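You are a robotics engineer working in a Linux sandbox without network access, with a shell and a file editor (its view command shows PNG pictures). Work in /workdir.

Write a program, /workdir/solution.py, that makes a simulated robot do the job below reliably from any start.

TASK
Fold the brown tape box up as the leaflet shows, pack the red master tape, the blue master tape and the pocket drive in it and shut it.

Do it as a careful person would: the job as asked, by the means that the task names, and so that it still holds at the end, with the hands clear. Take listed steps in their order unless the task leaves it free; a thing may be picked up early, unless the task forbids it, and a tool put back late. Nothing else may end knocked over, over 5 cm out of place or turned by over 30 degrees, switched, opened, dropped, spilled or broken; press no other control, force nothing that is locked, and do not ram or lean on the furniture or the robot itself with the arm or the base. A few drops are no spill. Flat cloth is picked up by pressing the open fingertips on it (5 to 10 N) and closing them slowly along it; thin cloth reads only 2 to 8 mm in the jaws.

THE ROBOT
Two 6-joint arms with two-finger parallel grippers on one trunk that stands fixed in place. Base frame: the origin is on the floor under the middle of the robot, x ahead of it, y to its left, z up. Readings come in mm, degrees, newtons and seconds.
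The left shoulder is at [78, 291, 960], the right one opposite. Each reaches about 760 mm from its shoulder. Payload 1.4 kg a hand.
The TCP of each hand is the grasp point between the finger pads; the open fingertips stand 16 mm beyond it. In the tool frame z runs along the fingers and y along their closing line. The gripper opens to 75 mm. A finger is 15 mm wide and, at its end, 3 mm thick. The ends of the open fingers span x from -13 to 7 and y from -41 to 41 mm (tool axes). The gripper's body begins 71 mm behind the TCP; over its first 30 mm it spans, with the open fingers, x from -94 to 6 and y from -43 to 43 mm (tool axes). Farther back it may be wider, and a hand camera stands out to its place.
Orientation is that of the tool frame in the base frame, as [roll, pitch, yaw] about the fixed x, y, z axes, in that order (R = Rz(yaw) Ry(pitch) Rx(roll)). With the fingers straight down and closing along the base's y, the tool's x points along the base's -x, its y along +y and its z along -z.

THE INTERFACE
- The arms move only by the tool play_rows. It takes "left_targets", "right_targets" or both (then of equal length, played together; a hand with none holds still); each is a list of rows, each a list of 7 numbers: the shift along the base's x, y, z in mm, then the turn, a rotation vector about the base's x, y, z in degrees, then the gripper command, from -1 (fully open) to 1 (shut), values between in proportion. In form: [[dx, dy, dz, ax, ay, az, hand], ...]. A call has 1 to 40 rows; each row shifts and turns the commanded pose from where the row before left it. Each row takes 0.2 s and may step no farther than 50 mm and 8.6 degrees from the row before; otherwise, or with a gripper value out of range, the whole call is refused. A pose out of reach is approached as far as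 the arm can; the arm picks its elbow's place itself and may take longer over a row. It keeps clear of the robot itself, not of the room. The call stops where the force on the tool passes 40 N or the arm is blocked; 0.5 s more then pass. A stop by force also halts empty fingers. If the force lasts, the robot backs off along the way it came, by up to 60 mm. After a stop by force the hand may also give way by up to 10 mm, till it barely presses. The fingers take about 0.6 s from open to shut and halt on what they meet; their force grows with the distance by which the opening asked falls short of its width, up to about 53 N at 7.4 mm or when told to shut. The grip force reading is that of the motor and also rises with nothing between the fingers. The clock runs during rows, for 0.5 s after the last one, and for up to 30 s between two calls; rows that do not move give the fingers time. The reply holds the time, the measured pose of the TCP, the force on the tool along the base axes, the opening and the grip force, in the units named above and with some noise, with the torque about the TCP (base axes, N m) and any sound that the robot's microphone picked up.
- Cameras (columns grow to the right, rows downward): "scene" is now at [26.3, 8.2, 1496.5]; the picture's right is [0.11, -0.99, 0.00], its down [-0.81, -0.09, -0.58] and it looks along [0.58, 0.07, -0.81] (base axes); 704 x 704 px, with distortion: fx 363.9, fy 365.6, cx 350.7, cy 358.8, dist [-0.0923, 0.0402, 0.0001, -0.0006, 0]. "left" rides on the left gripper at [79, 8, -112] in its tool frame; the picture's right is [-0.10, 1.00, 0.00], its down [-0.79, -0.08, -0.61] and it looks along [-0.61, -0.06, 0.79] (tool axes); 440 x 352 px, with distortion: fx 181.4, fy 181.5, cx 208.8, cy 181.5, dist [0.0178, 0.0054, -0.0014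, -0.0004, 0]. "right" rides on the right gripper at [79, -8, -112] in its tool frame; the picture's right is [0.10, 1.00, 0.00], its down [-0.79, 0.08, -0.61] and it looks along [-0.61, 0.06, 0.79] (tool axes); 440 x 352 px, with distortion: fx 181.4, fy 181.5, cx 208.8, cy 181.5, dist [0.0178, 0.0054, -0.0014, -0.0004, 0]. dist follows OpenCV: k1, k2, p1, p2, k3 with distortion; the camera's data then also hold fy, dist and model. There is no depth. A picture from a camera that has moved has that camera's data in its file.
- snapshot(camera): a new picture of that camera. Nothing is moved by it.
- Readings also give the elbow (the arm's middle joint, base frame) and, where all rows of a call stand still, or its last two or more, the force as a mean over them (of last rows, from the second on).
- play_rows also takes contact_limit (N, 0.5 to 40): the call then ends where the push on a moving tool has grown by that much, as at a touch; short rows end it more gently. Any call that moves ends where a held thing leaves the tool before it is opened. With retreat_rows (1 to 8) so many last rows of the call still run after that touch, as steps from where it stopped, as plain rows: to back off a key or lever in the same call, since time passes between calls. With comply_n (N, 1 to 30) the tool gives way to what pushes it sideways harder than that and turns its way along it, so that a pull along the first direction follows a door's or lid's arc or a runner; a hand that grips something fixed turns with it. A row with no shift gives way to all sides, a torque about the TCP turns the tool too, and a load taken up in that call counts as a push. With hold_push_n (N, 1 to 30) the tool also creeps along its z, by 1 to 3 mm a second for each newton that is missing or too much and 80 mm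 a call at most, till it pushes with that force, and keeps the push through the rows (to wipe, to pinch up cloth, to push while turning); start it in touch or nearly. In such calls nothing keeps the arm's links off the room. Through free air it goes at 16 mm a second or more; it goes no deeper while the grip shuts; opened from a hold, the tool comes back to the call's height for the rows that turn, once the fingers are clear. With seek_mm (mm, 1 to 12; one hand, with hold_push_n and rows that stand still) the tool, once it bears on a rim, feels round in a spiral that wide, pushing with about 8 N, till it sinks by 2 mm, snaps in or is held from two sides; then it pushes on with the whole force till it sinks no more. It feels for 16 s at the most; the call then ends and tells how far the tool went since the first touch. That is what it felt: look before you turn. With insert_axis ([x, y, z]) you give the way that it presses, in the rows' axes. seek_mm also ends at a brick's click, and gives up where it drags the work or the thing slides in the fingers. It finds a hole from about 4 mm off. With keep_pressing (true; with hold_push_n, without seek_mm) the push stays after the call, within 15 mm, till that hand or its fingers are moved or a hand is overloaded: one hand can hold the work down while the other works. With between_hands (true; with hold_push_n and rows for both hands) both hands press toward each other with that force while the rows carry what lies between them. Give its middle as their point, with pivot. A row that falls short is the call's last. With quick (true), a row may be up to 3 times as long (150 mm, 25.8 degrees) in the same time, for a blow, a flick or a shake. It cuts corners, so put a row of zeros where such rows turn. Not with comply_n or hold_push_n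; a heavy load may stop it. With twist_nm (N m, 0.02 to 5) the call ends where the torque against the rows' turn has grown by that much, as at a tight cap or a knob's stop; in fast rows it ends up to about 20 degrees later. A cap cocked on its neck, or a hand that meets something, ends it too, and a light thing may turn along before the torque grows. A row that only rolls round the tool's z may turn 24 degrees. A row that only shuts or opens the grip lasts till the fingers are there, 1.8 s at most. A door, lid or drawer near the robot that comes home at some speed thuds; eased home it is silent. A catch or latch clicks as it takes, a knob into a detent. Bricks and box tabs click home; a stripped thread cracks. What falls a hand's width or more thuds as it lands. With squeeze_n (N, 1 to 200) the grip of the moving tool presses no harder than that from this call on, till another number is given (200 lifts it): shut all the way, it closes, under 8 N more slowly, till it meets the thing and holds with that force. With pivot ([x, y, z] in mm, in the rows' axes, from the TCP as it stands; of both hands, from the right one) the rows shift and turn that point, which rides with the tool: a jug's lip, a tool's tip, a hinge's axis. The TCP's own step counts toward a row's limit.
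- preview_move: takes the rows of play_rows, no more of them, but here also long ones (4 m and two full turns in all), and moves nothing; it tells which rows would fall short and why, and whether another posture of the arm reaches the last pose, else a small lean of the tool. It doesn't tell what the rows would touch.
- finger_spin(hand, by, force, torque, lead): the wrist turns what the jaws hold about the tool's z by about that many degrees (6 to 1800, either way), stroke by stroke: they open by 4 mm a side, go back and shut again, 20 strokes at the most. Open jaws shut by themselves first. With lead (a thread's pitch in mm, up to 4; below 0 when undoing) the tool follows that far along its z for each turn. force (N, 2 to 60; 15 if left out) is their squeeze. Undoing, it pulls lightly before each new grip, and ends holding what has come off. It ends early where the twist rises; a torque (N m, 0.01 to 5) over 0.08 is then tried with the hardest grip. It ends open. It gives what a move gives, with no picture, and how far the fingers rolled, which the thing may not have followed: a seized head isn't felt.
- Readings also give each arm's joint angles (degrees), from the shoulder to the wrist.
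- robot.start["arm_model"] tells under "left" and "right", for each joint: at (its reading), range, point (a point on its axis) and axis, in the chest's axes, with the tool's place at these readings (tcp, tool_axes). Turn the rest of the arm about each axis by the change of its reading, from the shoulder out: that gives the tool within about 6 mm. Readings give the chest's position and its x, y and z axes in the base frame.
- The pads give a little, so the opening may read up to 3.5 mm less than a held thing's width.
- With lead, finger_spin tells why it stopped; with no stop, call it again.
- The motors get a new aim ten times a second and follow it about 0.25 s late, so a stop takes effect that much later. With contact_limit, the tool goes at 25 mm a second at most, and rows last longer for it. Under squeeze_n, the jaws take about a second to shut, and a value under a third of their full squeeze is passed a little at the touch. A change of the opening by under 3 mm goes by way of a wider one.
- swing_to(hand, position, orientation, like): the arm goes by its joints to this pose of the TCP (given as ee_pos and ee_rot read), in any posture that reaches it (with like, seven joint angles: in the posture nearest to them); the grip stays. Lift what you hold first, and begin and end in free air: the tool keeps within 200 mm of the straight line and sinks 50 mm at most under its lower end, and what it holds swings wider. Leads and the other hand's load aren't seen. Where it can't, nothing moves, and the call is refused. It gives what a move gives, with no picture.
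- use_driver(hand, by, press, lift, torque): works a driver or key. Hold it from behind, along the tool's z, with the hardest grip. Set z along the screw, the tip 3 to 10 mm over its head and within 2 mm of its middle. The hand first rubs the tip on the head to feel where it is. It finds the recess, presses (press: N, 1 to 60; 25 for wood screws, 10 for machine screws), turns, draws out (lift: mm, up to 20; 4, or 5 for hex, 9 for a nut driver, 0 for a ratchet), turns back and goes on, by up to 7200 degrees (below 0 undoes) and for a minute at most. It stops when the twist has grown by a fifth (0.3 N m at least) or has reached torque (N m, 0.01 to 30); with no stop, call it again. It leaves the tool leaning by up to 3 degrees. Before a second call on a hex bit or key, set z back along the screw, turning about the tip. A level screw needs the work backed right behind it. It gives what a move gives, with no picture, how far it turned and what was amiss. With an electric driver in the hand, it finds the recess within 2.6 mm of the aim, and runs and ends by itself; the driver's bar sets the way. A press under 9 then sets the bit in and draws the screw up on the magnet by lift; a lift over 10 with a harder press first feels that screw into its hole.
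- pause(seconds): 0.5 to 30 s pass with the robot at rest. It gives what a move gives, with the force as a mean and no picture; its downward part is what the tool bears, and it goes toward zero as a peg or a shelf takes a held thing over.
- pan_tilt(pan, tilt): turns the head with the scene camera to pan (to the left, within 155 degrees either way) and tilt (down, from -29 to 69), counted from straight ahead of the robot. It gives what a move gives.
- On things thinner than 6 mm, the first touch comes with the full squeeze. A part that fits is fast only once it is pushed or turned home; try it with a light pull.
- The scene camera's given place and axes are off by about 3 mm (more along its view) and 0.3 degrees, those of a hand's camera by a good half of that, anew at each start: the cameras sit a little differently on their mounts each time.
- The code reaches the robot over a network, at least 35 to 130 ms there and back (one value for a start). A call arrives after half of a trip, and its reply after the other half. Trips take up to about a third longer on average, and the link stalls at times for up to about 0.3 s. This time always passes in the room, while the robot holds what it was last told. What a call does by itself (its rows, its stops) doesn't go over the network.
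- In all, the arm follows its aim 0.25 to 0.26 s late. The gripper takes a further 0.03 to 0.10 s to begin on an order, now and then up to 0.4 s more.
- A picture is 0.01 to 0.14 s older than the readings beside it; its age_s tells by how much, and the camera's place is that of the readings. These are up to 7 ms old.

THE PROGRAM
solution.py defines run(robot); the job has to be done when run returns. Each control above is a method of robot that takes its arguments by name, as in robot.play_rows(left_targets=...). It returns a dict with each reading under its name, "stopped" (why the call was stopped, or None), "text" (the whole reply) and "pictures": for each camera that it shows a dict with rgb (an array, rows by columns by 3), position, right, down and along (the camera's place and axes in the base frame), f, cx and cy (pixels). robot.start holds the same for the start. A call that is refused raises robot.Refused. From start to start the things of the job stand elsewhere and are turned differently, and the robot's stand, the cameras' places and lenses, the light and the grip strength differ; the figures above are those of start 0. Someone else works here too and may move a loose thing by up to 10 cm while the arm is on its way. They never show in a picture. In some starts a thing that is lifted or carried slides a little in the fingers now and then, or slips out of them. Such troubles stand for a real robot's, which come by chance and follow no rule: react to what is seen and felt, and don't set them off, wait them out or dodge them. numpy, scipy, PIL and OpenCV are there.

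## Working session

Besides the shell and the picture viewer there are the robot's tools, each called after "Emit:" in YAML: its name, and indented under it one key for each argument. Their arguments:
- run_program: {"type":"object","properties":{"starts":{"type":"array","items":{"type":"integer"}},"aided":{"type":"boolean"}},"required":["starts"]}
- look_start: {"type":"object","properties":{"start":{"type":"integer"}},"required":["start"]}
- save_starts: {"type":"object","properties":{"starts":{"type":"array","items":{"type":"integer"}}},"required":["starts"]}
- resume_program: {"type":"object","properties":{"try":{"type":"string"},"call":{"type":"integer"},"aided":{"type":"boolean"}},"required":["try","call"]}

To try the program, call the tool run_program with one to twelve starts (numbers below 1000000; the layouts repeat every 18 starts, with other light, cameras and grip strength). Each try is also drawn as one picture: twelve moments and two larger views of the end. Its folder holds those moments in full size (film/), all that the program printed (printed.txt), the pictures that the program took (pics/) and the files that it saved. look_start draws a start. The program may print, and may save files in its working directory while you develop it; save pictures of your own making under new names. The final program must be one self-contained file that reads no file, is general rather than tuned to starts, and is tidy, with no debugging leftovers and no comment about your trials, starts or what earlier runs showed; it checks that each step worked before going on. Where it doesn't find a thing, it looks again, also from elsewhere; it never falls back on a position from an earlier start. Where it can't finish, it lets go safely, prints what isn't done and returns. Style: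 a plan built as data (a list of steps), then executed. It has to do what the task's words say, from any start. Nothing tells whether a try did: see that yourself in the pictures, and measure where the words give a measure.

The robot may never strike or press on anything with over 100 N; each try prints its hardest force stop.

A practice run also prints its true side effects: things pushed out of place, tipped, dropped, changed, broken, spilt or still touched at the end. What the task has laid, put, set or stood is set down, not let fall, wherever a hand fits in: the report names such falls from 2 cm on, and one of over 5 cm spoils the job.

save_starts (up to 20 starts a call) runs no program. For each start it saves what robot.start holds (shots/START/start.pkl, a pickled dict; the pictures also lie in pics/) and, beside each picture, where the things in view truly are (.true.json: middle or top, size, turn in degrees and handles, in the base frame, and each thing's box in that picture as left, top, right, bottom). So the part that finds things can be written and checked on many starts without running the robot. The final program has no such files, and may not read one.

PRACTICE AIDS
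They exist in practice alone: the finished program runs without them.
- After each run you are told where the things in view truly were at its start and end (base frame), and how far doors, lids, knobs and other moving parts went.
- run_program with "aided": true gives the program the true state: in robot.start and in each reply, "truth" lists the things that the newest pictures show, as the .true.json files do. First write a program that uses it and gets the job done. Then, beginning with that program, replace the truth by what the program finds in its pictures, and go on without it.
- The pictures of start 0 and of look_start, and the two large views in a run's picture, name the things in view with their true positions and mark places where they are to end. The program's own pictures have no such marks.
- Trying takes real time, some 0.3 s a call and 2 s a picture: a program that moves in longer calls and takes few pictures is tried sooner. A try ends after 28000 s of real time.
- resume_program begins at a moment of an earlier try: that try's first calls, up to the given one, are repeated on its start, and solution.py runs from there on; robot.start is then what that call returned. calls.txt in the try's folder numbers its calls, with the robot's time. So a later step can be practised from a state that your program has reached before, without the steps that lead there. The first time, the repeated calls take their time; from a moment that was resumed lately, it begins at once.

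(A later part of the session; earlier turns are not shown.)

```bash
cd /workdir; cat src/p6_fold.py
```

```text
# ---------------------------------------------------------------- folding panels up

PUSH, SEAT, LOW, STEEP = 20.0, 13.0, 20.0, 52.0
# For each panel: a place on its crease, its width, the hand's spin, and the hand's greatest leans in lifting it and in pressing it over.
PINCHES = {"far side": ((91.5, 10, 0), 51.5, -90, (53, 48)), "near side": ((-91.5, -10, 180), 51.5, -90, (53, 48)),
           "far wing": ((86.5, 255, 0), 43.5, -90, (53, 35)), "near wing": ((-86.5, 255, 180), 43.5, -90, (43, 35)),
           "flap": ((-20, 331, 90), 40.0, 0, (53, 35))}


def rest_angle(bend):
    """The angle to which a crease springs back."""
    return 0.63 * (bend - 14)


class Pinch:
    """Folds a panel with one hand: one fingertip presses the card inside the crease, the other takes the panel's edge."""

    def __init__(self, job, crease):
        self.job, self.rig, self.hand, self.crease, self.bias, self.slips = job, job.rig, "left", crease, 0.0, 0
        self.spot, self.span, self.spin, self.leans = PINCHES[crease]

    def goal(self, inset, tilt, width, order, push=0.0, inward=0.0, outer=0.0, height=0.0, box=None, **timing):
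        """The inner fingertip stands inset from the crease; the hand leans inward by tilt."""
        box = box or self.job.box
        frame, upright = box.child(*self.spot), box.axes @ rz(self.spin) @ DOWN
        out, along = frame.axes[:, 0], frame.axes[:, 1]
        tips = [fingertip(side * np.sign(upright[:, 1] @ out), width) for side in (-1, 1)]
        return Goal(frame.at(-inset, 0, height), turn(-tilt * along) @ upright, order, tips[0],
                    [(tips[0], -push * Z - inward * out), (tips[1], -outer * Z)], **timing)

    def lookout(self, angle):
        """From where the hand's camera tells best how steep the panel stands."""
        return self.goal(15 if angle < STEEP else 60, 0, OPEN, OPEN, height=72)

    def lean(self, box, steep=False):
        """How far the hand can lean in a stroke on a low or a steep panel with the box at a place; 0 if it cannot work there."""
        can = lambda inset, tilt, width, push: self.rig.exerts(self.hand, self.goal(inset, tilt, width, width, push, box=box))
        if not all(can(inset, -3, OPEN, push) for inset in (19, 50) for push in (0, PUSH)):
            return 0.0
        return next((tilt for tilt in np.arange(self.leans[steep], 26, -2.0)
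                     if (steep or can(21, tilt, 50, 12)) and can(50, tilt if steep else min(tilt, 35), 30, PUSH + 2)), 0.0)

    def station(self):
        """The pose of the box for this panel, far enough from the robot's body to leave some room for slipping."""
        poses = [self.job.station(self.crease) + shift * X for shift in range(0, 61, 4)]
        return next((pose for pose in poses if self.lean(on_table(pose - 14 * X))), poses[0])

    def well_placed(self, station):
        box = self.job.box
        on_desk = min(box.child(*self.spot).origin[0] - 4, box.at(0, 70)[0] - 30) > self.job.desk_edge
        near = np.all(np.abs(box.origin[:2] - station[:2]) < (50, 75))
        return on_desk and near and self.lean(box) >= max(27, self.lean(on_table(station)) - 6)

    def width_for(self, inset, bend, tilt):
        """The opening at which the outer finger holds the panel at an angle, by its edge or, farther on, by its face."""
        if bend <= 90 + tilt:
            return self.span * cosd(bend - tilt) + inset * cosd(tilt) + 1.5 * sind(bend - 2 * tilt)
        return (inset * sind(bend) + 1.5 * cosd(bend) + 1.5) / sind(bend - tilt)

    def stroke(self, angle, final):
        """Bends a panel on from the angle at which it stands; gives the angles at which it may stand afterwards."""
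        inset = min(22 + angle / 2, self.span + 2, OPEN - 6 - self.span * cosd(angle) - 6 * np.clip((angle - 15) / 30, 0, 1))
        inset = min(inset, 20.0) if angle < LOW else inset
        tilt = self.lean(self.job.box, bool(angle >= STEEP))
        self.seat(inset, 4.0 * (angle < 8))
        outcomes = (self.pry if angle < LOW else self.lift if angle < STEEP else self.press_over)(angle, inset, tilt, final)
        self.leave(inset if angle >= LOW else 8.0)
        return outcomes

    def seat(self, inset, outer):
        """Stands the inner fingertip on the card; where it lands amiss, it is raised and aimed anew."""
        rig, hand, crease = self.rig, self.hand, self.job.box.child(*self.spot)
        at = lambda height, push=0.0, **more: self.goal(inset + self.bias, -3, OPEN, OPEN, push, height=height, **more)
        rig.aim(hand, at(72), at(28, pace=16.0), at(14, pace=7.0), squeeze=200)
        for tries_left in (2, 1, 0):
            rig.go(hand, at(0, pace=5.0), at(0, SEAT, outer=outer, rows=3))
            miss = crease.local(rig.where(hand, at(0).point))[0] + inset
            self.seated = (round(miss), round(self.bias), 2 - tries_left)  # DEV
            if abs(miss) < 3.5 or not tries_left:
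                return
            rig.go(hand, at(0, rows=2), at(16, pace=8.0))
            self.bias = np.clip(self.bias + 0.8 * miss, -9, 9)
            rig.go(hand, at(14, rows=2))

    def pry(self, angle, inset, tilt, _):
        """Pinches a flat panel's edge and raises it by leaning the hand; after each slip the fingertips bear on harder."""
        rig, hand, reach, order = self.rig, self.hand, self.span * cosd(angle) - 2, 24.0
        push, inward = PUSH + min(6, 1.5 * self.slips), min(6.5, 3.5 + self.slips)
        shut = self.goal(inset, -3, inset + reach, order, push - 3, inward - 2, 3.0 * (angle < 8))
        rig.goal[hand] = rig.goal[hand].but(opening=order)
        rig.go(hand, shut.but(rows=3), shut.but(rows=1), squeeze=10)
        slack = np.clip(rig.width(hand) - reach, 0, 26)
        inset = -self.job.box.child(*self.spot).local(rig.where(hand, self.goal(0, 0, rig.width(hand), order).point))[0]
        trace = ['%.0f/%.0f' % (slack, inset)]  # DEV

        def leaning(lean):
            late = np.interp(lean, (24, 45), (0, 1))
            return self.goal(inset - 0.6 * late * slack, lean, reach + (1 - late) * slack, order,
                             push + late * (12 - push), inward * (1 - 0.7 * late), pace=6.8)
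        for leans, squeeze in (((-3, 7, 16), 12), ((24, (24 + tilt) / 2, tilt, tilt, tilt), 14)):
            rig.go(hand, *map(leaning, leans), squeeze=squeeze)
            trace.append('w%.0f F%s a%.0f' % (rig.width(hand), rig.force(hand).round().astype(int), REC.truth.get(self.crease, {}).get('now', 0)))  # DEV
            held = rig.width(hand) > order + 6
            if not held:
                break
        if held:
            rig.go(hand, leaning(tilt).but(rows=10))
        self.slips += not held
        say('  pry from %.0f tilt %.0f:' % (angle, tilt), *trace, self.seated, REC.angles())  # DEV
        rig.goal[hand] = self.goal(inset - 0.6 * slack, leans[-1], rig.width(hand), rig.width(hand), 10)
        return rest_angle(tilt + angle + 6) + vec(0, -8, 8) if held else vec(angle + 4, angle + 14)

    def lift(self, angle, inset, tilt, final):
        """Squeezes a slanting panel's edge lightly and raises it by leaning the hand; the jaws follow it as it comes up."""
        rig, hand, way = self.rig, self.hand, []
        order = max(6.0, self.width_for(inset, min(final, 148), tilt))
        shut = self.goal(inset, -3, inset + self.span * cosd(angle), order, SEAT, 1)
        rig.goal[hand] = rig.goal[hand].but(opening=order)
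        rig.go(hand, shut.but(rows=3), shut.but(rows=1), squeeze=11)
        w0 = rig.width(hand)  # DEV
        for lean in np.linspace(-3, tilt, 2 + int(tilt / 8)):
            bend = lean + np.degrees(np.arcsin(min(0.96, sind(angle) + inset / self.span * sind(lean))))
            way.append(self.goal(inset, lean, self.width_for(inset, bend, lean), order, np.interp(lean, (10, 40), (18, 12)), 1, pace=6.8))
        rig.go(hand, way[0].but(rows=2), *way[1:], way[-1].but(rows=3), squeeze=11)
        rig.go(hand, way[-1].but(rows=10))
        rig.goal[hand] = self.goal(inset, tilt, rig.width(hand), rig.width(hand), 10)
        say('  lift from %.0f tilt %.0f: w %.0f>%.0f' % (angle, tilt, w0, rig.width(hand)), self.seated, REC.angles())  # DEV
        if rig.width(hand) > order + 6:
            bend = tilt + max(10, np.degrees(np.arccos(min(1, (rig.width(hand) + 4) / self.span))))
            return 0.6 * (bend - 13) + vec(0, -8, 8)
        return vec(angle + 4, angle + 14, 72)

    def press_over(self, angle, inset, tilt, final):
        """Pushes a steep panel over to final degrees with the outer finger."""
        rig, hand, way = self.rig, self.hand, []
        for bend in np.r_[np.linspace(angle + 10, 75 + tilt, 5), np.linspace(min(final, 90 + tilt), final, 4)]:
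            lean = np.clip(bend - 65, 0, tilt)
            width = min(OPEN, self.width_for(inset, bend, lean))
            way.append(self.goal(inset, lean, width, width - 1, PUSH - 1, 4.5, pace=7.0))
        rig.go(hand, *way, squeeze=16)
        rig.go(hand, way[-1].but(rows=20))
        say('  over from %.0f tilt %.0f w %.0f/%.0f' % (angle, tilt, rig.width(hand), way[-1].opening), self.seated, rig.force(hand).round(), REC.angles())  # DEV
        rest = max(angle, rest_angle(final - 5))
        return np.linspace(rest, angle, 1 + int(np.ceil((rest - angle) / 10)))

    def leave(self, inset):
        """Opens the jaws as the hand comes upright, so that the panel springs back freely."""
        tilt = np.degrees(np.arccos(-self.rig.goal[self.hand].axes[2, 2]))
        self.rig.go(self.hand, self.goal(inset, tilt / 2, OPEN, OPEN, 6.0, rows=6, pace=11.0),
                    self.goal(inset, 0, OPEN, OPEN, rows=2, pace=14.0), self.goal(inset, -3, OPEN, OPEN, height=9),
                    self.goal(inset, -3, OPEN, OPEN, height=72), squeeze=200)


def fold_panel(job, crease, target, final):
    """Bends a panel over, stroke by stroke and in the end to final degrees, until it stays at an angle when let go."""
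    pinch, eyes = Pinch(job, crease), job.eyes
    station, full_strokes = pinch.station(), 0
    for _ in range(24):
        bring_box(job, station, lambda: pinch.well_placed(station))
        if crease not in job.guesses[0]:
            job.guesses = [{crease: max(0.0, eyes.angle(crease))}]
        lookout = job.guesses[0][crease]
        job.approach(pinch.hand, lambda: pinch.lookout(lookout), from_above=True)
        angle = max(0.0, eyes.angle(crease))
        if angle >= target - 3 * max(0, full_strokes - 1):
            return
        if pinch.lean(job.box):
            try:
                outcomes = pinch.stroke(angle, final + 3 * min(2, full_strokes))
                full_strokes += angle >= STEEP
            except Stopped as error:
                say('  stopped', str(error)[20:70], REC.angles())  # DEV
                outcomes = np.arange(angle, 92, 10.0)
            job.expect(*[{crease: outcome} for outcome in outcomes])
    raise Trouble("the %s does not stay up" % crease)


# For each ear: the signs of its x and y, how far it is turned, and the least angle at which it has to stay.
EARS = {"far back ear": (1, 1, 173, 85), "near back ear": (-1, 1, 165, 85), "far front ear": (1, -1, 152, 76), "near front ear": (-1, -1, 152, 76)}


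def fold_ears(job):
    """Turns the ears in, one hand holding the blank down, and once more those that spring back too far."""
    for more, leeway in ((0, 0), (6, 0), (6, 8), (0, 8)):
        names = [name for name, (*_, least) in EARS.items() if job.eyes.angle(name) < least - leeway]
        say('  ears', {SHORT[name]: round(job.eyes.angle(name)) for name in EARS}, REC.angles())  # DEV
        if not names:
            return
        bring_box(job, job.station("walls"))
        hold_down(job, "right", -190, 17, 42)
        for name in names:
            side, end, target, _ = EARS[name]
            fold_ear(job, name, side, end, target + more)
        lift_off(job.rig, "right", 50)
        job.overview()
    raise Trouble("the ears do not stay in")


def fold_ear(job, crease, side, end, target):
    """Grips an ear and turns it round its crease; side and end are the signs of its x and y."""
    rig, hand = job.rig, "left"
    sense, arm = side * end, 46.0 if side > 0 or end > 0 else 34.0

    def goal(angle, opening, height=28.0):
        place = vec(side * 92, end * 93.5, height) + rz(sense * angle) @ Y * end * arm
        return Goal(job.box.at(*place), job.box.axes @ rz(sense * (angle - 90)) @ DOWN, opening, pace=16.0)
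    start, rest = job.eyes.angle(crease) - 4, min(91, rest_angle(target))
    first = next((angle for angle in np.arange(start, 95, 3.0) if rig.reaches(hand, goal(angle, 0))), None)
    if first is None:
        raise Trouble("the %s is out of reach" % crease)
    wide = min(OPEN, 36 + first - start)
    job.approach(hand, lambda: goal(first, wide, 72))
    job.expect(*[{crease: angle} for angle in np.arange(rest, start, -12.0)])
    rig.go(hand, goal(first, wide, 72), goal(first, wide))
    rig.go(hand, goal(first, 0).but(rows=3), *[goal(angle, 0) for angle in np.linspace(first, target, 15)], goal(target, 0).but(rows=14))
    say('  ear %.0f' % first, rig.width(hand), REC.angles())  # DEV
    rig.go(hand, *[goal(angle, 0) for angle in np.linspace(target, rest + 4, 5)[1:]], goal(rest, 26).but(rows=2), goal(rest, 26, 72).but(pace=25.0))
    job.guesses = [{}]
    job.eyes.folded(crease, rest, 5.0)


# ---------------------------------------------------------------- the front wall

FLEX = 0.3      # mm that a fingertip gives way for each newton, unseen by the readings


def follow(job, hand, goals, gain=0.15, most=8.0, sideways=1.0, near=7.0):
    """Goes through goals one call at a time and adds force where the hand lags behind."""
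    rig, extra = job.rig, np.zeros(3)
    for goal in goals:
        for _ in range(3):
            rig.go(hand, goal.but(force=goal.force + extra))
            lag = (goal.place + FLEX * (goal.force + extra) - rig.where(hand, goal.point)) * vec(sideways, sideways, 1)
            tell(job, hand, 'f%s' % (job.box.axes.T @ extra)[1:].round())  # DEV
            extra = np.clip(extra + gain * lag, -most, most)
            if np.linalg.norm(lag) < near:
                break


WALL_TOP = vec(-10, -97, 52.5)
FRONT_LOCKED = {"front wall": 90, "wall top": 82, "inner wall": 98, "near front ear": 90, "far front ear": 90}
FRONT_SPRUNG = [{"front wall": 51, "wall top": top, "inner wall": inner} for top, inner in ((45, 50), (34, 72), (40, 10), (5, 5))]


def fold_front(job):
    """Stands the front wall up and rolls the inner wall down over the ears until its tabs lock."""
    rig, eyes, clicks = job.rig, job.eyes, job.rig.clicks
    if eyes.angle("front wall") < 75:
        bring_box(job, job.station("walls"))
        wall, bent = eyes.angle("front wall"), eyes.angle("wall top") + eyes.angle("inner wall")
        if wall < 15:
            raise_front(job)
        hold_square(job)
        if bent > 78:
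            catch_front(job, wall)
        else:
            bent = max(0.0, bent) * (wall >= 15)
            stand_front(job, wall, bent)
        if bent > 78 or bend_over(job, bent):
            lock_front(job)
        leave_front(rig)
        rig.go("left", rig.goal["left"].but(opening=OPEN, rows=2), squeeze=200)
        lift_off(rig, "left", 70)
        job.overview()
        if eyes.angle("front wall") < 75:
            raise Trouble("the inner wall did not lock")
    if rig.clicks < clicks + 2:
        press_front(job)
    for crease in ("wall top", "inner wall"):
        eyes.pin(crease, FRONT_LOCKED[crease])


def hold_square(job):
    """One left fingertip holds the base down while the other finger holds the near side upright, as a stop for the front wall."""
    def goal(height, width, push=0.0, **timing):
        axes = job.box.axes @ rx(-18) @ rz(-90) @ DOWN
        inner = fingertip(np.sign(axes[:, 1] @ job.box.axes[:, 0]), width)
        return Goal(job.box.at(-35, 45, height), axes, width, inner, [(inner, -push * Z)], **timing)
    job.approach("left", lambda: goal(72, OPEN))
    job.rig.go("left", goal(72, OPEN), goal(12, OPEN, pace=16.0), goal(1, OPEN, pace=6.0), goal(1, OPEN, 22, rows=4))
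    job.rig.go("left", goal(1, 58, 22, rows=4).but(opening=46), goal(1, 58, 22, rows=3).but(opening=46), squeeze=8)
    tell(job, 'left', 'square')  # DEV


def raise_front(job):
    """The left hand lifts the box by an ear so that the right one gets under the inner wall."""
    rig = job.rig
    grip = lambda height, opening, roll=0: Goal(job.box.at(-64, -95.5, height), job.box.axes @ ry(roll) @ DOWN, opening)
    under = lambda y, z: Goal(job.box.at(-10, y, z), job.box.axes @ rx(52) @ DOWN, 0, pace=16.0)
    job.approach("right", lambda: under(-222, 60))
    job.approach("left", lambda: grip(72, 36))
    rig.move(left=[grip(28, 36), grip(28, 0).but(rows=3), grip(58, 0, 9).but(pace=10.0)], right=[under(-222, 9)])
    tell(job, 'left', 'lifted')  # DEV
    rig.go("right", under(-188, 12).but(pace=9.0))
    tell(job, 'right', 'under')  # DEV
    rig.go("left", grip(44, 0, 5).but(pace=8.0), grip(44, 30, 5).but(rows=2), grip(84, 30))
    job.eyes.folded("front wall", 4, 5.0)
    job.eyes.moved(spread=10.0)


def upright_from(angle):
    """The direction, in the box's frame, of a front wall that is raised by an angle."""
    return vec(0, -cosd(angle), sind(angle))


def pushing_front(job, wall, direction, lean, width, force, lever):
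    """The inner fingertip on the inner wall, which points along direction, with the front wall at the angle wall."""
    point, normal = fingertip(1, width + 3), upright_from(direction + 90)
    top = vec(-10, -97, 1.5) + 51 * upright_from(wall) + 2.5 * upright_from(wall + min(90, 1.5 * (direction - wall)))
    return Goal(job.box.at(*(top + lever * upright_from(direction) - 3 * normal)), job.box.axes @ rx(lean) @ DOWN, width, point,
                [(point, force * job.box.axes @ normal)], pace=12.0)


def stand_front(job, wall, bent):
    """Raises the front wall by the inner wall, which is bent from it by an angle."""
    stages = [pushing_front(job, angle, angle + bent, lean, width, 3, lever) for angle, lean, width, lever in
              ((8, 52, 0, 34), (20, 52, 0, 32), (32, 48, 0, 30), (44, 42, 0, 28), (56, 35, 10, 26), (68, 35, 30, 25), (80, 35, 50, 24))
              if angle > wall - 14]
    if wall >= 15:
        outside = stages[0].eased().but(place=stages[0].place - 55 * job.box.axes[:, 1], pace=20.0)
        job.approach("right", lambda: outside.but(place=outside.place + 40 * Z), height=100.0)
        job.rig.go("right", outside)
    job.expect(FRONT_LOCKED, *FRONT_SPRUNG)
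    job.rig.go("right", *stages)
    follow(job, "right", [pushing_front(job, 90, 90 + bent, 35, 62, 4.0, 24)], 0.3, sideways=0.0, near=3.5)


def bend_over(job, bent):
    """Cranks the inner wall over the ears, pushing square to it wherever it has got to; says whether it lies level.

    The fingertip stays close to the wall's top, or else the inner crease gives way first and the tabs end too high.
    At the end it slides out toward the tabs. The first push, against the ears, tells where the wall truly stands.
    """
    rig, box = job.rig, job.box
    tip = lambda: box.local(rig.where("right", rig.goal["right"].point))
    rig.go("right", rig.goal["right"].but(force=rig.goal["right"].force + 2 * box.axes @ upright_from(180 + bent), rows=3))
    rise = tip()[2] - WALL_TOP[2]
    error = np.clip(tip()[1] - WALL_TOP[1] - (rise * sind(bent + 5) - 4) / cosd(bent + 5), -12, 12)
    hinge, moment, outward, last = WALL_TOP + error * Y, 170.0, 0.0, 0.0
    job.eyes.state[POSE][:2] += 0.7 * error * box.axes[:2, 1]
    say('  hinge error %.0f' % error)  # DEV
    for _ in range(18):
        _, y, z = tip() - hinge
        radius, angle = np.hypot(y, z), atan2d(z, -y) % 360
        direction = angle + np.degrees(4 / radius)
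        tell(job, 'right', 'd%.0f r%.0f m%.0f o%.0f' % (direction, radius, moment, outward))  # DEV
        if direction > 180 and radius > 31:
            return True
        wanted = np.interp(direction, (160, 180), (26, 37))
        moment, last = moment + 35 * (direction < min(last + 4, 180)), direction
        outward = np.clip(0.5 * outward + 0.3 * (wanted - radius), -2, 7)
        push = min(moment / radius, np.interp(direction, (170, 185), (12, 7)))
        width = np.interp(direction, (112, 188), (62, 52))
        point = fingertip(1, width + 3)
        place = hinge + (radius + np.clip(wanted - radius, -4, 8)) * upright_from(min(angle + 13, 183))
        force = push * upright_from(direction + 95) + outward * upright_from(direction + 5)
        rig.go("right", Goal(box.at(*place), box.axes @ rx(np.interp(direction, (90, 180), (35, 9))) @ DOWN, width, point,
                             [(point, box.axes @ force)], pace=8.0, rows=2))
    return False


def catch_front(job, wall):
    """Pushes a front wall that has sprung back upright again with the outer finger, the other one over the inner wall."""
    def pushing(angle, force, lift=0.0):
        outer, normal = fingertip(-1, 58), vec(0, sind(angle), cosd(angle))
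        place = vec(-10, -97 - 39 * cosd(angle) - lift, 1.5 + 39 * sind(angle) + lift) - 2 * normal
        return Goal(job.box.at(*place), job.box.axes @ rx(np.interp(angle, (50, 90), (48, 22))) @ DOWN, 58, outer,
                    [(outer, force * job.box.axes @ normal)], pace=12.0)
    job.approach("right", lambda: pushing(wall, 0, 40), height=100.0)
    job.expect(FRONT_LOCKED, *FRONT_SPRUNG)
    job.rig.go("right", pushing(wall, 0, 40), pushing(wall - 8, 0))
    follow(job, "right", [pushing(angle, 6) for angle in np.linspace(wall, 90, 4)[1:]], sideways=0.5)


def lock_front(job):
    """Presses the inner wall down, then shuts the jaws on both walls and rocks them until the tabs drop into their slots."""
    rig, box = job.rig, job.box

    def closing(width, height, push, lean):
        outer, inner = fingertip(-1, width), fingertip(1, width)
        return Goal(box.at(-10, -99, height), box.axes @ rx(lean) @ DOWN, width, outer, [(inner, -push * Z), (outer, 2 * box.axes @ Y)], pace=8.0)
    follow(job, "right", [closing(*stage) for stage in ((44, 38, 8, 8), (35, 24, 8, 5), (28, 14, 5, 2), (20, 10, 3, 0))], sideways=0.0)
    shut, clicks = closing(9, 10, 0, 0).but(opening=0), rig.clicks
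    for _ in range(4):
        rig.go("right", shut.but(rows=3), shut.but(rows=5), squeeze=200)
        tell(job, 'right', 'shut')  # DEV
        if rig.clicks > clicks or rig.width("right") > 25:
            break
        for lean in (-6, -12, 6):
            rig.go("right", closing(9, 10, 0, lean).but(opening=0, force=-8 * Z, rows=4), squeeze=24)
    rig.go("right", shut.but(rows=3), squeeze=10)


def leave_front(rig):
    loose = rig.goal["right"].eased().about(TIP)
    loose = loose.but(opening=max(26, loose.opening))
    rig.go("right", loose, loose.but(place=vec(*loose.place[:2], TABLE + 118), pace=25.0, rows=1), squeeze=200)
    tell(JOB, 'right', 'off')  # DEV


def press_front(job):
    """Presses the inner wall home with the flank of the shut fingers."""
    goal = lambda height: Goal(job.box.at(-10, -81, height), job.box.axes @ rx(48) @ DOWN, 0)
    job.approach("right", lambda: goal(80))
    job.rig.go("right", goal(80), goal(58).but(pace=10.0), goal(48).but(pace=5.0), goal(48).but(force=job.box.axes @ vec(0, -4, -24), rows=5))
    tell(job, 'right', 'top')  # DEV
    lift_off(job.rig, "right", 35)
    job.expect(FRONT_LOCKED, *FRONT_SPRUNG)
    job.overview()
    if job.eyes.angle("front wall") < 75:
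        raise Trouble("the inner wall did not lock")
```

```bash
cd /workdir; cat src/p7_items.py src/p8_lid.py src/p9_plan.py src/zz_dev.py
```

```text
# ---------------------------------------------------------------- the things to pack

GRIP_HEIGHT = 6.0
SPARE_SPOTS = [vec(x, y) for x in range(300, 470, 20) for y in range(-230, -500, -20)]
DRAGS = [length * vec(cosd(way), sind(way)) for length in (35, 60, 90, 125) for way in range(0, 360, 15)]
PAD_SIDE = -200.0       # behind the mat and to the right of this y the desk bears a raised pad


def grasp_of(job, pose):
    """The grasp from above that the right hand can take of a thing at a pose, if any."""
    x, y, yaw = pose
    grasps = [Goal(vec(x, y, TABLE + GRIP_HEIGHT), rz(wrap(yaw, 180) + spin) @ DOWN, OPEN) for spin in (0, -180, 180)]
    return next((goal for goal in grasps if x > 265 and job.rig.reaches("right", goal, 8)), None)


def crowding(job, name, spot):
    """By how much a thing at a spot would come too near the blank, the other things, the desk's edge and the pad."""
    outside = vec(job.desk_edge + MAT_DEPTH - 8 - spot[0], spot[1] - PAD_SIDE)
    pad = np.linalg.norm(np.maximum(outside, 0)) + 2 * min(outside.max(), 0)
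    lacks = [55 - gap_to_box(job, spot), 2 * (job.desk_edge + 65 - spot[0]), 55 - pad]
    lacks += [112 - np.linalg.norm(spot - pose[:2]) for other, pose in job.items.items() if other != name and other not in job.packed]
    return np.maximum(lacks, 0).sum()


def spare_spot(job, name):
    """A free place on the desk, well within the right hand's reach."""
    return min(SPARE_SPOTS, key=lambda spot: crowding(job, name, spot) + max(0, 80 - gap_to_box(job, spot))
               + 0.08 * np.linalg.norm(spot - job.items[name][:2]))


def gap_to_box(job, spot):
    """How far a spot lies outside the flat blank."""
    x, y, _ = job.box.local(vec(*spot[:2], TABLE))
    return min(np.hypot(max(abs(x) - half, 0), max(front - y, y - 371, 0)) for half, front in ((143, -154), (93, -208)))


def in_the_way(job, name):
    x, y, _ = job.items[name]
    return gap_to_box(job, (x, y)) < 62 or not grasp_of(job, job.items[name]) or (y > -175 and abs(x - job.station("walls")[0]) < 215)


def sight(job, name, goal):
    """Hovers over a thing and looks; says whether it lies where it was taken to be."""
    job.rig.travel(right=goal.but(place=vec(*goal.place[:2], TABLE + 75)))
    view, expected = job.eyes.take("right"), job.items[name]
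    score, job.items[name] = job.eyes.refine(view, name, expected, 32.0)
    check_item(job, view, name, score, job.items[name])  # DEV
    if score < 0.33:
        job.items[name] = expected
        job.find_items()
        job.rig.travel(right=goal.but(place=vec(*goal.place[:2], TABLE + 75)))
        return np.linalg.norm(job.items[name][:2] - expected[:2]) < 8
    return np.linalg.norm(job.items[name][:2] - expected[:2]) < 20


def drag_item(job, name):
    """Presses a fingertip on a thing that is too far or too near to be grasped and draws it some way into reach."""
    def touch():
        spot = vec(*job.items[name][:2], TABLE + THICK)
        return Goal(spot, ry(12) @ DOWN, 0) if spot[0] < 300 else fingertips_on(job.rig, "right", spot, 15)

    def short(shift):
        spot = job.items[name][:2] + shift
        within = all(grasp_of(job, job.items[name] + np.append(shift + more * unit(shift), turned)) for more, turned in ((-14, -6), (-14, 6), (22, 0)))
        return 0 if within else max(5, np.linalg.norm(spot - shoulder("right")[:2]) - 485, 295 - spot[0])

    def cost(shift):
        crowded = [crowding(job, name, job.items[name][:2] + share * shift) for share in np.linspace(0.2, 1, 5)]
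        return 2 * short(shift) + max(crowded) + np.mean(crowded) + 0.1 * np.linalg.norm(shift)
    if sight(job, name, touch().but(opening=OPEN)):
        longest = 65 if np.linalg.norm(job.items[name][:2] - shoulder("right")[:2]) > 640 else 130
        shifts = [shift for shift in DRAGS if np.linalg.norm(shift) < longest]
        shift = vec(*min([shift for shift in shifts if short(shift) <= max(0, short(vec(0, 0)) - 45)] or shifts, key=cost), 0)
        start = touch().but(place=touch().place - 11 * unit(shift))
        job.rig.go("right", start.but(place=start.place + 35 * Z, rows=3))
        say('  drag', name, job.items[name].round(), shift.round())  # DEV
        slide(job.rig, "right", start, shift, 15.0, 0.45)
        job.items[name] = job.items[name] + shift
        job.find_items()
        say('  dragged', name, job.items[name].round())  # DEV


def pick_up(job, name):
    """Grasps a thing and lifts it a little; says whether that was done."""
    rig, grasp = job.rig, grasp_of(job, job.items[name])
    if grasp is None:
        drag_item(job, name)
        return False
    grasp = sight(job, name, grasp) and grasp_of(job, job.items[name])
    if not grasp:
        return False
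    rig.aim("right", grasp.but(place=grasp.place + 36 * Z), grasp.but(place=grasp.place + 20 * Z, pace=8.0))
    rig.go("right", grasp.but(pace=8.0), grasp.but(rows=1))
    shut = grasp.but(opening=0)
    rig.go("right", shut, shut.but(rows=4))
    tell(job, 'right', 'grasp')  # DEV
    if abs(rig.width("right") - ITEMS[name][1] + 1) > 5:
        job.misled[name] += [job.items[name]] * (rig.width("right") < 10)
        rig.go("right", grasp.but(rows=3), grasp.but(place=grasp.place + 40 * Z))
        job.find_items()
        return False
    rig.carrying = name
    rig.go("right", shut.but(place=grasp.place + 24 * Z, pace=10.0))
    return True


def set_down(job, name, goal):
    """Lowers the thing that is held until it rests, and lets go."""
    rig, loose = job.rig, goal.but(opening=ITEMS[name][1] + 7)
    if rig.width("right") < 30:
        raise Trouble("the %s slipped out of the hand" % name)
    rig.go("right", goal.but(place=goal.place + 10 * Z, pace=14.0), goal.but(pace=6.0), goal.but(force=-1.0 * Z, rows=2))
    tell(job, 'right', 'put')  # DEV
    if rig.where("right")[2] > goal.place[2] + 11:
        raise Trouble("the %s came down on something" % name)
    rig.carrying = None
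    rig.go("right", loose.but(rows=3), loose.but(place=goal.place + 66 * Z, pace=14.0))


def put_aside(job, name):
    goal = Goal(vec(*spare_spot(job, name), TABLE + GRIP_HEIGHT), DOWN, 0)
    job.rig.travel(30.0 if gap_to_box(job, job.rig.where("right")) > 0 else 74.0, right=goal.but(place=goal.place + 24 * Z))
    set_down(job, name, goal)
    job.items[name] = vec(*goal.place[:2], 0)
    job.find_items()


def clear_desk(job):
    """Puts the things that lie on the blank, or where it will be worked on, aside."""
    for _ in range(14):
        if job.rig.carrying:
            put_aside(job, job.rig.carrying)
        names = [name for name in ITEMS if in_the_way(job, name)]
        if not names:
            return
        pick_up(job, min(names, key=lambda name: job.items[name][0]))
    raise Trouble("the things could not be put aside")


def lies_at(job, name, pose):
    """Whether a thing shows at a pose, to the right hand's camera or else to the head's."""
    view = job.eyes.take("right")
    score, found = job.eyes.refine(view, name, pose, 24.0)
    check_item(job, view, name, score, found)  # DEV
    return score > 0.33 or job.eyes.refine(job.overview(), name, pose, 24.0)[0] > 0.25


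def pack(job, name, x, y, spin):
    """Lays a thing at its place in the box; one that is still in the hand from a failed attempt is grasped anew."""
    rig = job.rig
    if rig.carrying:
        put_aside(job, name)
    bring_box(job, job.station("packing"))
    job.find_items()
    if not any(pick_up(job, name) for _ in range(8)):
        raise Trouble("the %s could not be picked up" % name)
    put = lambda y, height: Goal(job.box.at(x, y, height), job.box.axes @ rz(spin) @ DOWN, 0)
    if job.box.local(rig.where("right"))[1] < -150:
        rig.travel(30.0, right=put(-190, 30))
    job.approach("right", lambda: put(y, 74), height=74.0)
    rig.go("right", put(y, 74))
    set_down(job, name, put(y, CARD + GRIP_HEIGHT))
    job.eyes.moved(spread=2.0)
    job.items[name] = vec(*put(y, 0).place[:2], job.eyes.pose[2] + spin)
    if not lies_at(job, name, job.items[name]):
        raise Trouble("the %s is not to be seen in the box" % name)
    job.packed.append(name)
    say('  packed', name, [np.r_[(rz(-REC.truth['']['yaw']) @ (vec(*t['centre']) - REC.truth['']['centre'])), wrap(t['yaw'] - REC.truth['']['yaw'], 180)].round() for t in REC.items] if REC.truth else '')  # DEV


# ---------------------------------------------------------------- the lid

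LID_SHUT = {"back wall": 90, "lid": 90, "flap": 90}
LID_SPRUNG = [{"back wall": wall, "lid": lid, "flap": 66} for wall, lid in ((88, 76), (86, 58), (68, 52), (50, 46), (50, 12), (12, 0))]
LOW_HINGE, TOP_HINGE = (96, 1.5), (96, 52.5)


def on_lid(box, hinge, lever, angle, lean, force=0.0, **timing):
    """The shut left fingertips on the outside of the lid, which points along an angle from a hinge."""
    along, normal = vec(0, cosd(angle), sind(angle)), vec(0, -sind(angle), cosd(angle))
    return Goal(box.at(*(vec(-10, *hinge) + lever * along - 4 * normal)), box.axes @ rx(-lean) @ DOWN, 0, TIP,
                [(TIP, force * box.axes @ normal)], **{"pace": 20.0, **timing})


def shoehorn(box, lean, force=3.0, back=0.0, opening=40.0, **timing):
    """The right hand's inner finger laid over the front wall, as a ramp for the flap; back draws it out along its length."""
    pad = fingertip(1, opening) - 8 * Z
    axes = box.axes @ rx(lean) @ DOWN
    return Goal(box.at(0, -89.5, 54) - back * axes[:, 2], axes, opening, pad, [(pad, force * box.axes @ vec(0, -0.35, -0.94))], **timing)


def shut_lid(job):
    """Swings the lid over, leads the flap in behind the front wall and presses the lid home."""
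    rig, eyes = job.rig, job.eyes
    if eyes.angle("lid") < 83:
        station = job.station("lid")
        bring_box(job, station, lambda: eyes.angle("lid") > 30 and np.all(np.abs(eyes.pose - station) < (35, 35, 12)))
        if eyes.angle("back wall") + eyes.angle("lid") < 120:
            raise_lid(job)
        else:
            reach_lid(job)
        tuck_lid(job)
        job.overview()
        keep(job, eyes.take('scene'), tag='lid')  # DEV
    if eyes.angle("lid") < 83 or eyes.angle("back wall") < 82:
        raise Trouble("the lid does not stay shut")


def raise_lid(job):
    """The right hand holds the front wall while the left one gets behind the lid and pushes it up."""
    rig, eyes = job.rig, job.eyes
    clamp = lambda height, opening: Goal(job.box.at(0, -94, height), job.box.axes @ DOWN, opening, pace=16.0)
    job.approach("right", lambda: clamp(75, 30))
    rig.go("right", clamp(75, 30), clamp(32, 30), clamp(32, 0).but(rows=3), clamp(32, 0).but(force=-6 * Z, rows=3), squeeze=16)
    tell(job, 'right', 'clamp')  # DEV
    wall, slope = eyes.angle("back wall"), eyes.angle("back wall") + eyes.angle("lid")
    if slope < 25:
        lift_lid(job)
        box = job.box
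        way = [on_lid(box, LOW_HINGE, *stage) for stage in ((287, 32, 25), (266, 7, 46), (205, 8, 60))]
    else:
        start = max(8, min(wall, slope) - 25)
        job.approach("left", lambda: on_lid(job.box, LOW_HINGE, 275, start, 42), height=300.0)
        job.expect(LID_SHUT, *LID_SPRUNG)
        box = job.box
        way = [on_lid(box, LOW_HINGE, 200, start, 55)]
    rig.go("left", *way)
    tell(job, 'left', 'under')  # DEV
    rig.go("left", *[on_lid(box, LOW_HINGE, 205, angle, lean, 1) for angle, lean in ((20, 60), (35, 60), (50, 55), (65, 50), (80, 45), (92, 40))
                     if angle > slope - 40], on_lid(box, TOP_HINGE, 155, 105, 35, 1.5), on_lid(box, TOP_HINGE, 152, 118, 30, 1.5))
    tell(job, 'left', '118')  # DEV
    rig.go("right", clamp(32, 30).but(rows=3), shoehorn(box, 10, 0, -8).but(place=box.at(0, -85, 54), pace=10.0), shoehorn(box, 30, 1, pace=14.0), squeeze=200)


def lift_lid(job):
    """Lifts the flat lid by its flap, so that it stays a little off the desk."""
    flap = job.eyes.angle("flap")

    def by_flap(angle, opening, out=16.0):
        place = vec(-20, *LOW_HINGE) + rx(angle) @ vec(0, 235 + out * cosd(flap), out * sind(flap))
        return Goal(job.box.at(*place), job.box.axes @ rx(angle + flap - 90) @ DOWN, opening, pace=20.0)
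    job.approach("left", lambda: by_flap(0, 44, 70))
    job.expect(LID_SHUT, *LID_SPRUNG)
    job.rig.go("left", by_flap(0, 44, 70), by_flap(0, 44), by_flap(0, 0).but(rows=3), *[by_flap(angle, 0) for angle in (10, 20, 30, 42, 55)],
               by_flap(55, 0).but(rows=12))
    tell(job, 'left', 'flap up')  # DEV
    job.rig.go("left", *[by_flap(angle, 0) for angle in (42, 30, 20)], by_flap(20, 40).but(rows=2), by_flap(20, 40, 65))
    tell(job, 'left', 'flap off')  # DEV


def reach_lid(job):
    """Brings both hands to a lid that has sprung back and stands over the box."""
    rig, slope = job.rig, job.eyes.angle("back wall") + job.eyes.angle("lid")
    job.approach("right", lambda: shoehorn(job.box, 55, 0, 45), height=100.0)
    rig.travel(260.0, left=on_lid(job.box, TOP_HINGE, 152, slope - 22, 25))
    job.expect(LID_SHUT, *LID_SPRUNG)
    rig.go("right", shoehorn(job.box, 55, 0, 45).but(place=shoehorn(job.box, 55, 0, 45).place + 5 * Z), shoehorn(job.box, 55, 0).but(place=job.box.at(0, -87, 58)))


def tuck_lid(job):
    rig, box = job.rig, job.box
    lid = lambda angle, force, **timing: on_lid(box, TOP_HINGE, 152, angle, 25, force, **timing)
    rig.go("right", shoehorn(box, 55, pace=14.0), shoehorn(box, 55, rows=2))
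    tell(job, 'right', 'horn')  # DEV
    slope = atan2d(*(box.local(rig.where("left")) - (0, *TOP_HINGE))[:0:-1])
    rig.go("left", *[lid(angle, 2.0, pace=14.0) for angle in np.linspace(min(slope, 150), 160, 5)[1:]], lid(160, 2.0, rows=2))
    tell(job, 'left', '160')  # DEV
    keep(job, job.eyes.take('right'), tag='lid')  # DEV
    rig.move(right=[shoehorn(box, 40, 5, pace=10.0), shoehorn(box, 24, 5, pace=10.0), shoehorn(box, 24, 5, rows=2)], left=[lid(160, 4.0, rows=2)])
    tell(job, 'right', 'swept')  # DEV
    keep(job, job.eyes.take('right'), tag='lid')  # DEV
    follow(job, "left", [lid(angle, force, pace=6.0) for angle, force in ((165, 5), (170, 7), (174, 9))], 0.3, sideways=0.0, near=6.0)
    tell(job, 'right', 'tucked')  # DEV
    keep(job, job.eyes.take('right'), tag='lid')  # DEV
    rig.go("right", shoehorn(box, 34, 2, pace=8.0), shoehorn(box, 40, 0, 14, pace=6.0), shoehorn(box, 45, 0, 60))
    tell(job, 'right', 'out')  # DEV
    rig.go("left", lid(178, 9, pace=6.0), lid(180, 14, rows=4), lid(180, 14, rows=10))
    tell(job, 'left', 'press')  # DEV
    lift_off(rig, "left", 60)
    tell(job, 'left', 'off')  # DEV
    keep(job, job.eyes.take('right'), tag='lid')  # DEV


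# ---------------------------------------------------------------- the plan

PLAN = [
    ("find the box and the things", survey),
    ("put the things aside", clear_desk),
    ("fold up the far side", fold_panel, "far side", 82, 153),
    ("fold up the near side", fold_panel, "near side", 78, 153),
    ("fold in the ears", fold_ears),
    ("roll and lock the front wall", fold_front),
    ("fold up the far wing", fold_panel, "far wing", 84, 158),
    ("fold up the near wing", fold_panel, "near wing", 84, 158),
    ("fold up the flap", fold_panel, "flap", 60, 126),
    ("pack the red tape", pack, "red tape", 39, -36, 90),
    ("pack the blue tape", pack, "blue tape", -39, -36, 90),
    ("pack the pocket drive", pack, "pocket drive", -5, 47, 0),
    ("shut the lid", shut_lid),
]
ATTEMPTS = 4


def attempt(job, action, arguments):
    """Does one step; after a trouble it clears the hands, looks anew and tries again. Gives the last trouble, if any."""
    trouble = None
    for _ in range(ATTEMPTS):
        try:
            if trouble:
                job.rig.back_off()
                job.overview()
            action(job, *arguments)
            return None
        except (Trouble, job.rig.robot.Refused) as error:
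            trouble = error
            print("trouble:", error)
            say('TROUBLE', str(error)[:150], REC.angles())  # DEV
    return trouble


def run(robot):
    job = Job(robot)
    globals()['JOB'] = job  # DEV
    for index, (title, action, *arguments) in enumerate(PLAN):
        say('=====', title, 't=%.0f' % job.rig.reading['time'], REC.angles())  # DEV
        trouble = attempt(job, action, arguments)
        if trouble and GO_ON: continue  # DEV
        if trouble:
            job.rig.back_off()
            print("Not done: %s (%s)." % ("; ".join(step[0] for step in PLAN[index:]), trouble))
            return
    print("The box is folded, packed and shut.")


# ================================================================ DEV
import pickle, time, os, glob, traceback
np.set_printoptions(suppress=True, precision=1, linewidth=220)
CAL={'left':vec(0.04,0.14,0.42,2.73,0.65,1.93,0.03,0.23,0.31,22.4,.6,2.7),'right':vec(-0.15,-0.11,-0.79,1.62,0.16,1.13,0.03,0.25,0.72,8.9,.4,2.1)}
NAMES={'right side':'far side','left side':'near side','right front ear':'far front ear','left front ear':'near front ear','right back ear':'far back ear','left back ear':'near back ear','right lid wing':'far wing','left lid wing':'near wing','lid flap':'flap'}
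SHORT={'far side':'fS','near side':'nS','far front ear':'fFE','near front ear':'nFE','far back ear':'fBE','near back ear':'nBE','far wing':'fW','near wing':'nW','flap':'fl','front wall':'FW','wall top':'WT','inner wall':'IW','back wall':'BW','lid':'lid'}
class Rec:
    def __init__(s,r,n0=0):
        s._r=r; s.start=r.start; s.Refused=r.Refused; s.n0=n0; s.log=[('start',{},{k:v for k,v in r.start.items() if k!='pictures'})]; s.f=open('log.txt','w'); s.truth={}; s.told={}; s.views=[]; s.items=[]; s.fresh=set(); s.see(r.start)
    def see(s,o):
        T=o.get('truth') or []
        if T: s.fresh=set(); s.items=[t for t in T if 'box' not in t['name']] or s.items
        for t in T:
            n=t['name'].replace('brown tape box','').strip(); n=NAMES.get(n,n); s.truth[n]=t; s.fresh.add(n)
    def __getattr__(s,n):
        def f(**k):
            t0=time.time(); o=getattr(s._r,n)(**k); o['wall']=time.time()-t0; s.log.append((n,k,{a:b for a,b in o.items() if a!='pictures'})); s.see(o); return o
        return f
    def n(s): return s.n0+len(s.log)-1
    def p(s,*a): print('#%d'%s.n(),*a,file=s.f,flush=True)
    def save(s): s.p('wall %.0f'%sum(l[2].get('wall',0) for l in s.log),'sim',max(l[2].get('time') or 0 for l in s.log)); pickle.dump(s.log,open('log.pkl','wb')); DRY or [pickle.dump(s.views[i:i+20],open('views%02d.pkl'%(i//20),'wb')) for i in range(0,len(s.views),20)]
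    def angles(s):
        b=s.truth.get('')
        if not b or 'centre' not in b: return ''
        
        t='box(%d,%d,%d)%d/%d '%(*b['centre'][:2],b['centre'][2]-751,b['yaw'],b['tilt']);old,s.lastbox=s.__dict__.get('lastbox'),t
        return (t if t!=old else '')+' '.join('%s=%.0f'%(SHORT[k],t['now']) for k,t in s.truth.items() if k in SHORT and k in s.fresh and s.news(k,t))
    def news(s,k,t):
        if abs(t.get('now',0)-s.told.get(k,0))<1.5: return False
        s.told[k]=t.get('now',0);return True
REC=None
try: RUN=int(os.path.basename(os.getcwd())[:3]);START=int(os.getcwd().split('start')[-1])
except ValueError: RUN=START=0
def say(*a): REC.p(*a)
def tell(job,hand,tag='',frame=None):
    rig=job.rig;f=frame or job.box;g=rig.goal[hand]
    say(tag,hand[0],'want',f.local(g.place).round().astype(int),'is',f.local(rig.where(hand,g.point)).round().astype(int),'F',(f.axes.T@rig.force(hand)).round().astype(int),'w%.0f'%rig.width(hand),REC.angles(),[l[:60] for l in rig.reading['text'].split('\n') if not l.startswith(('left','right','time','chest','head','stop'))] or '')
AIMS=False;DRY=False;GO_ON=False;OVERRIDE=False;STOP=99
def keep(job,view,**k):
    if not DRY: REC.views.append(dict(n=REC.n(),cam=view.camera,pic=view.picture,joints=view.joints,openings=view.openings,laden=view.laden,state=job.eyes.state.copy(),cov=job.eyes.covariance.astype('f'),truth={n:t['now'] if 'now' in t else (t.get('centre'),t.get('yaw')) for n,t in REC.truth.items()},items=REC.items,**k))
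def check(job,view,found,guesses,tag=''):
    tag=tag or next(iter(guesses[0]),'');E=job.eyes;keep(job,view,found=found,tag=tag,guesses=guesses,prior=job.eyes.before);b=REC.truth.get('');L=getattr(E,'last',((0,0),0,0));txt=''
    if b:
        d=E.pose-vec(*b['centre'][:2],b['yaw']);bad={n:t['now'] for n,t in REC.truth.items() if n in SHORT and 'now' in t and n in REC.fresh and abs(E.angle(n)-t['now'])>(3 if n==tag else 9)}
        txt='d%s '%d+' '.join('%s:%.0f/%.0f'%(SHORT[n],E.angle(n),a) for n,a in bad.items())
        if OVERRIDE:
            for n,a in bad.items():
                if abs(E.angle(n)-a)>6 and (n!=tag or OVERRIDE>1): E.folded(n,a,2.)
            if OVERRIDE>1 and np.abs(d).max()>22: E.state[:3]-=d
    if (tag in CREASES and view.camera!='scene' and (not b or tag in bad)) or not found or (b and (set(bad)-{tag} or np.abs(d).max()>9)) or min(L[0])<.6: say('look',view.camera[0],'' if found else 'FAILED',tag,'%.0f'%E.angle(tag) if tag in CREASES else '','%.2f %.2f s%.0f n%d'%(*L[0],L[1],L[2]),txt)
def check_item(job,view,name,score,pose):
    keep(job,view,item=name,score=score,pose=pose);T=[t for t in REC.items if ('drive' in t['name'])==('drive' in name)];e=''
    if T: t=min(T,key=lambda t:np.hypot(*(pose[:2]-t['centre'][:2])));e=np.r_[pose[:2]-t['centre'][:2],wrap(pose[2]-t['yaw'],180)]
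    if view.camera!='scene' or score<.48 or (T and np.abs(e).max()>11): say('item',view.camera[0],name,'%.2f'%score,pose.round(),e)
def safe(f):
    def g(*a,**k):
        try: f(*a,**k)
        except Exception: say('HOOK',traceback.format_exc()[-200:])
    return g
check,check_item,tell=safe(check),safe(check_item),safe(tell)
real_run=run
def run(robot):
    global REC
    REC=Rec(robot);del PLAN[STOP:]
    try: real_run(REC)
    except Exception: say('Traceback '+traceback.format_exc()[-900:])
    finally: say('END',REC.angles());REC.save()
_doubt=Eyes.doubt
def doubt(self,*a): _doubt(self,*a);self.before=(self.state.copy(),self.covariance.astype('f'))
Eyes.doubt=doubt
```

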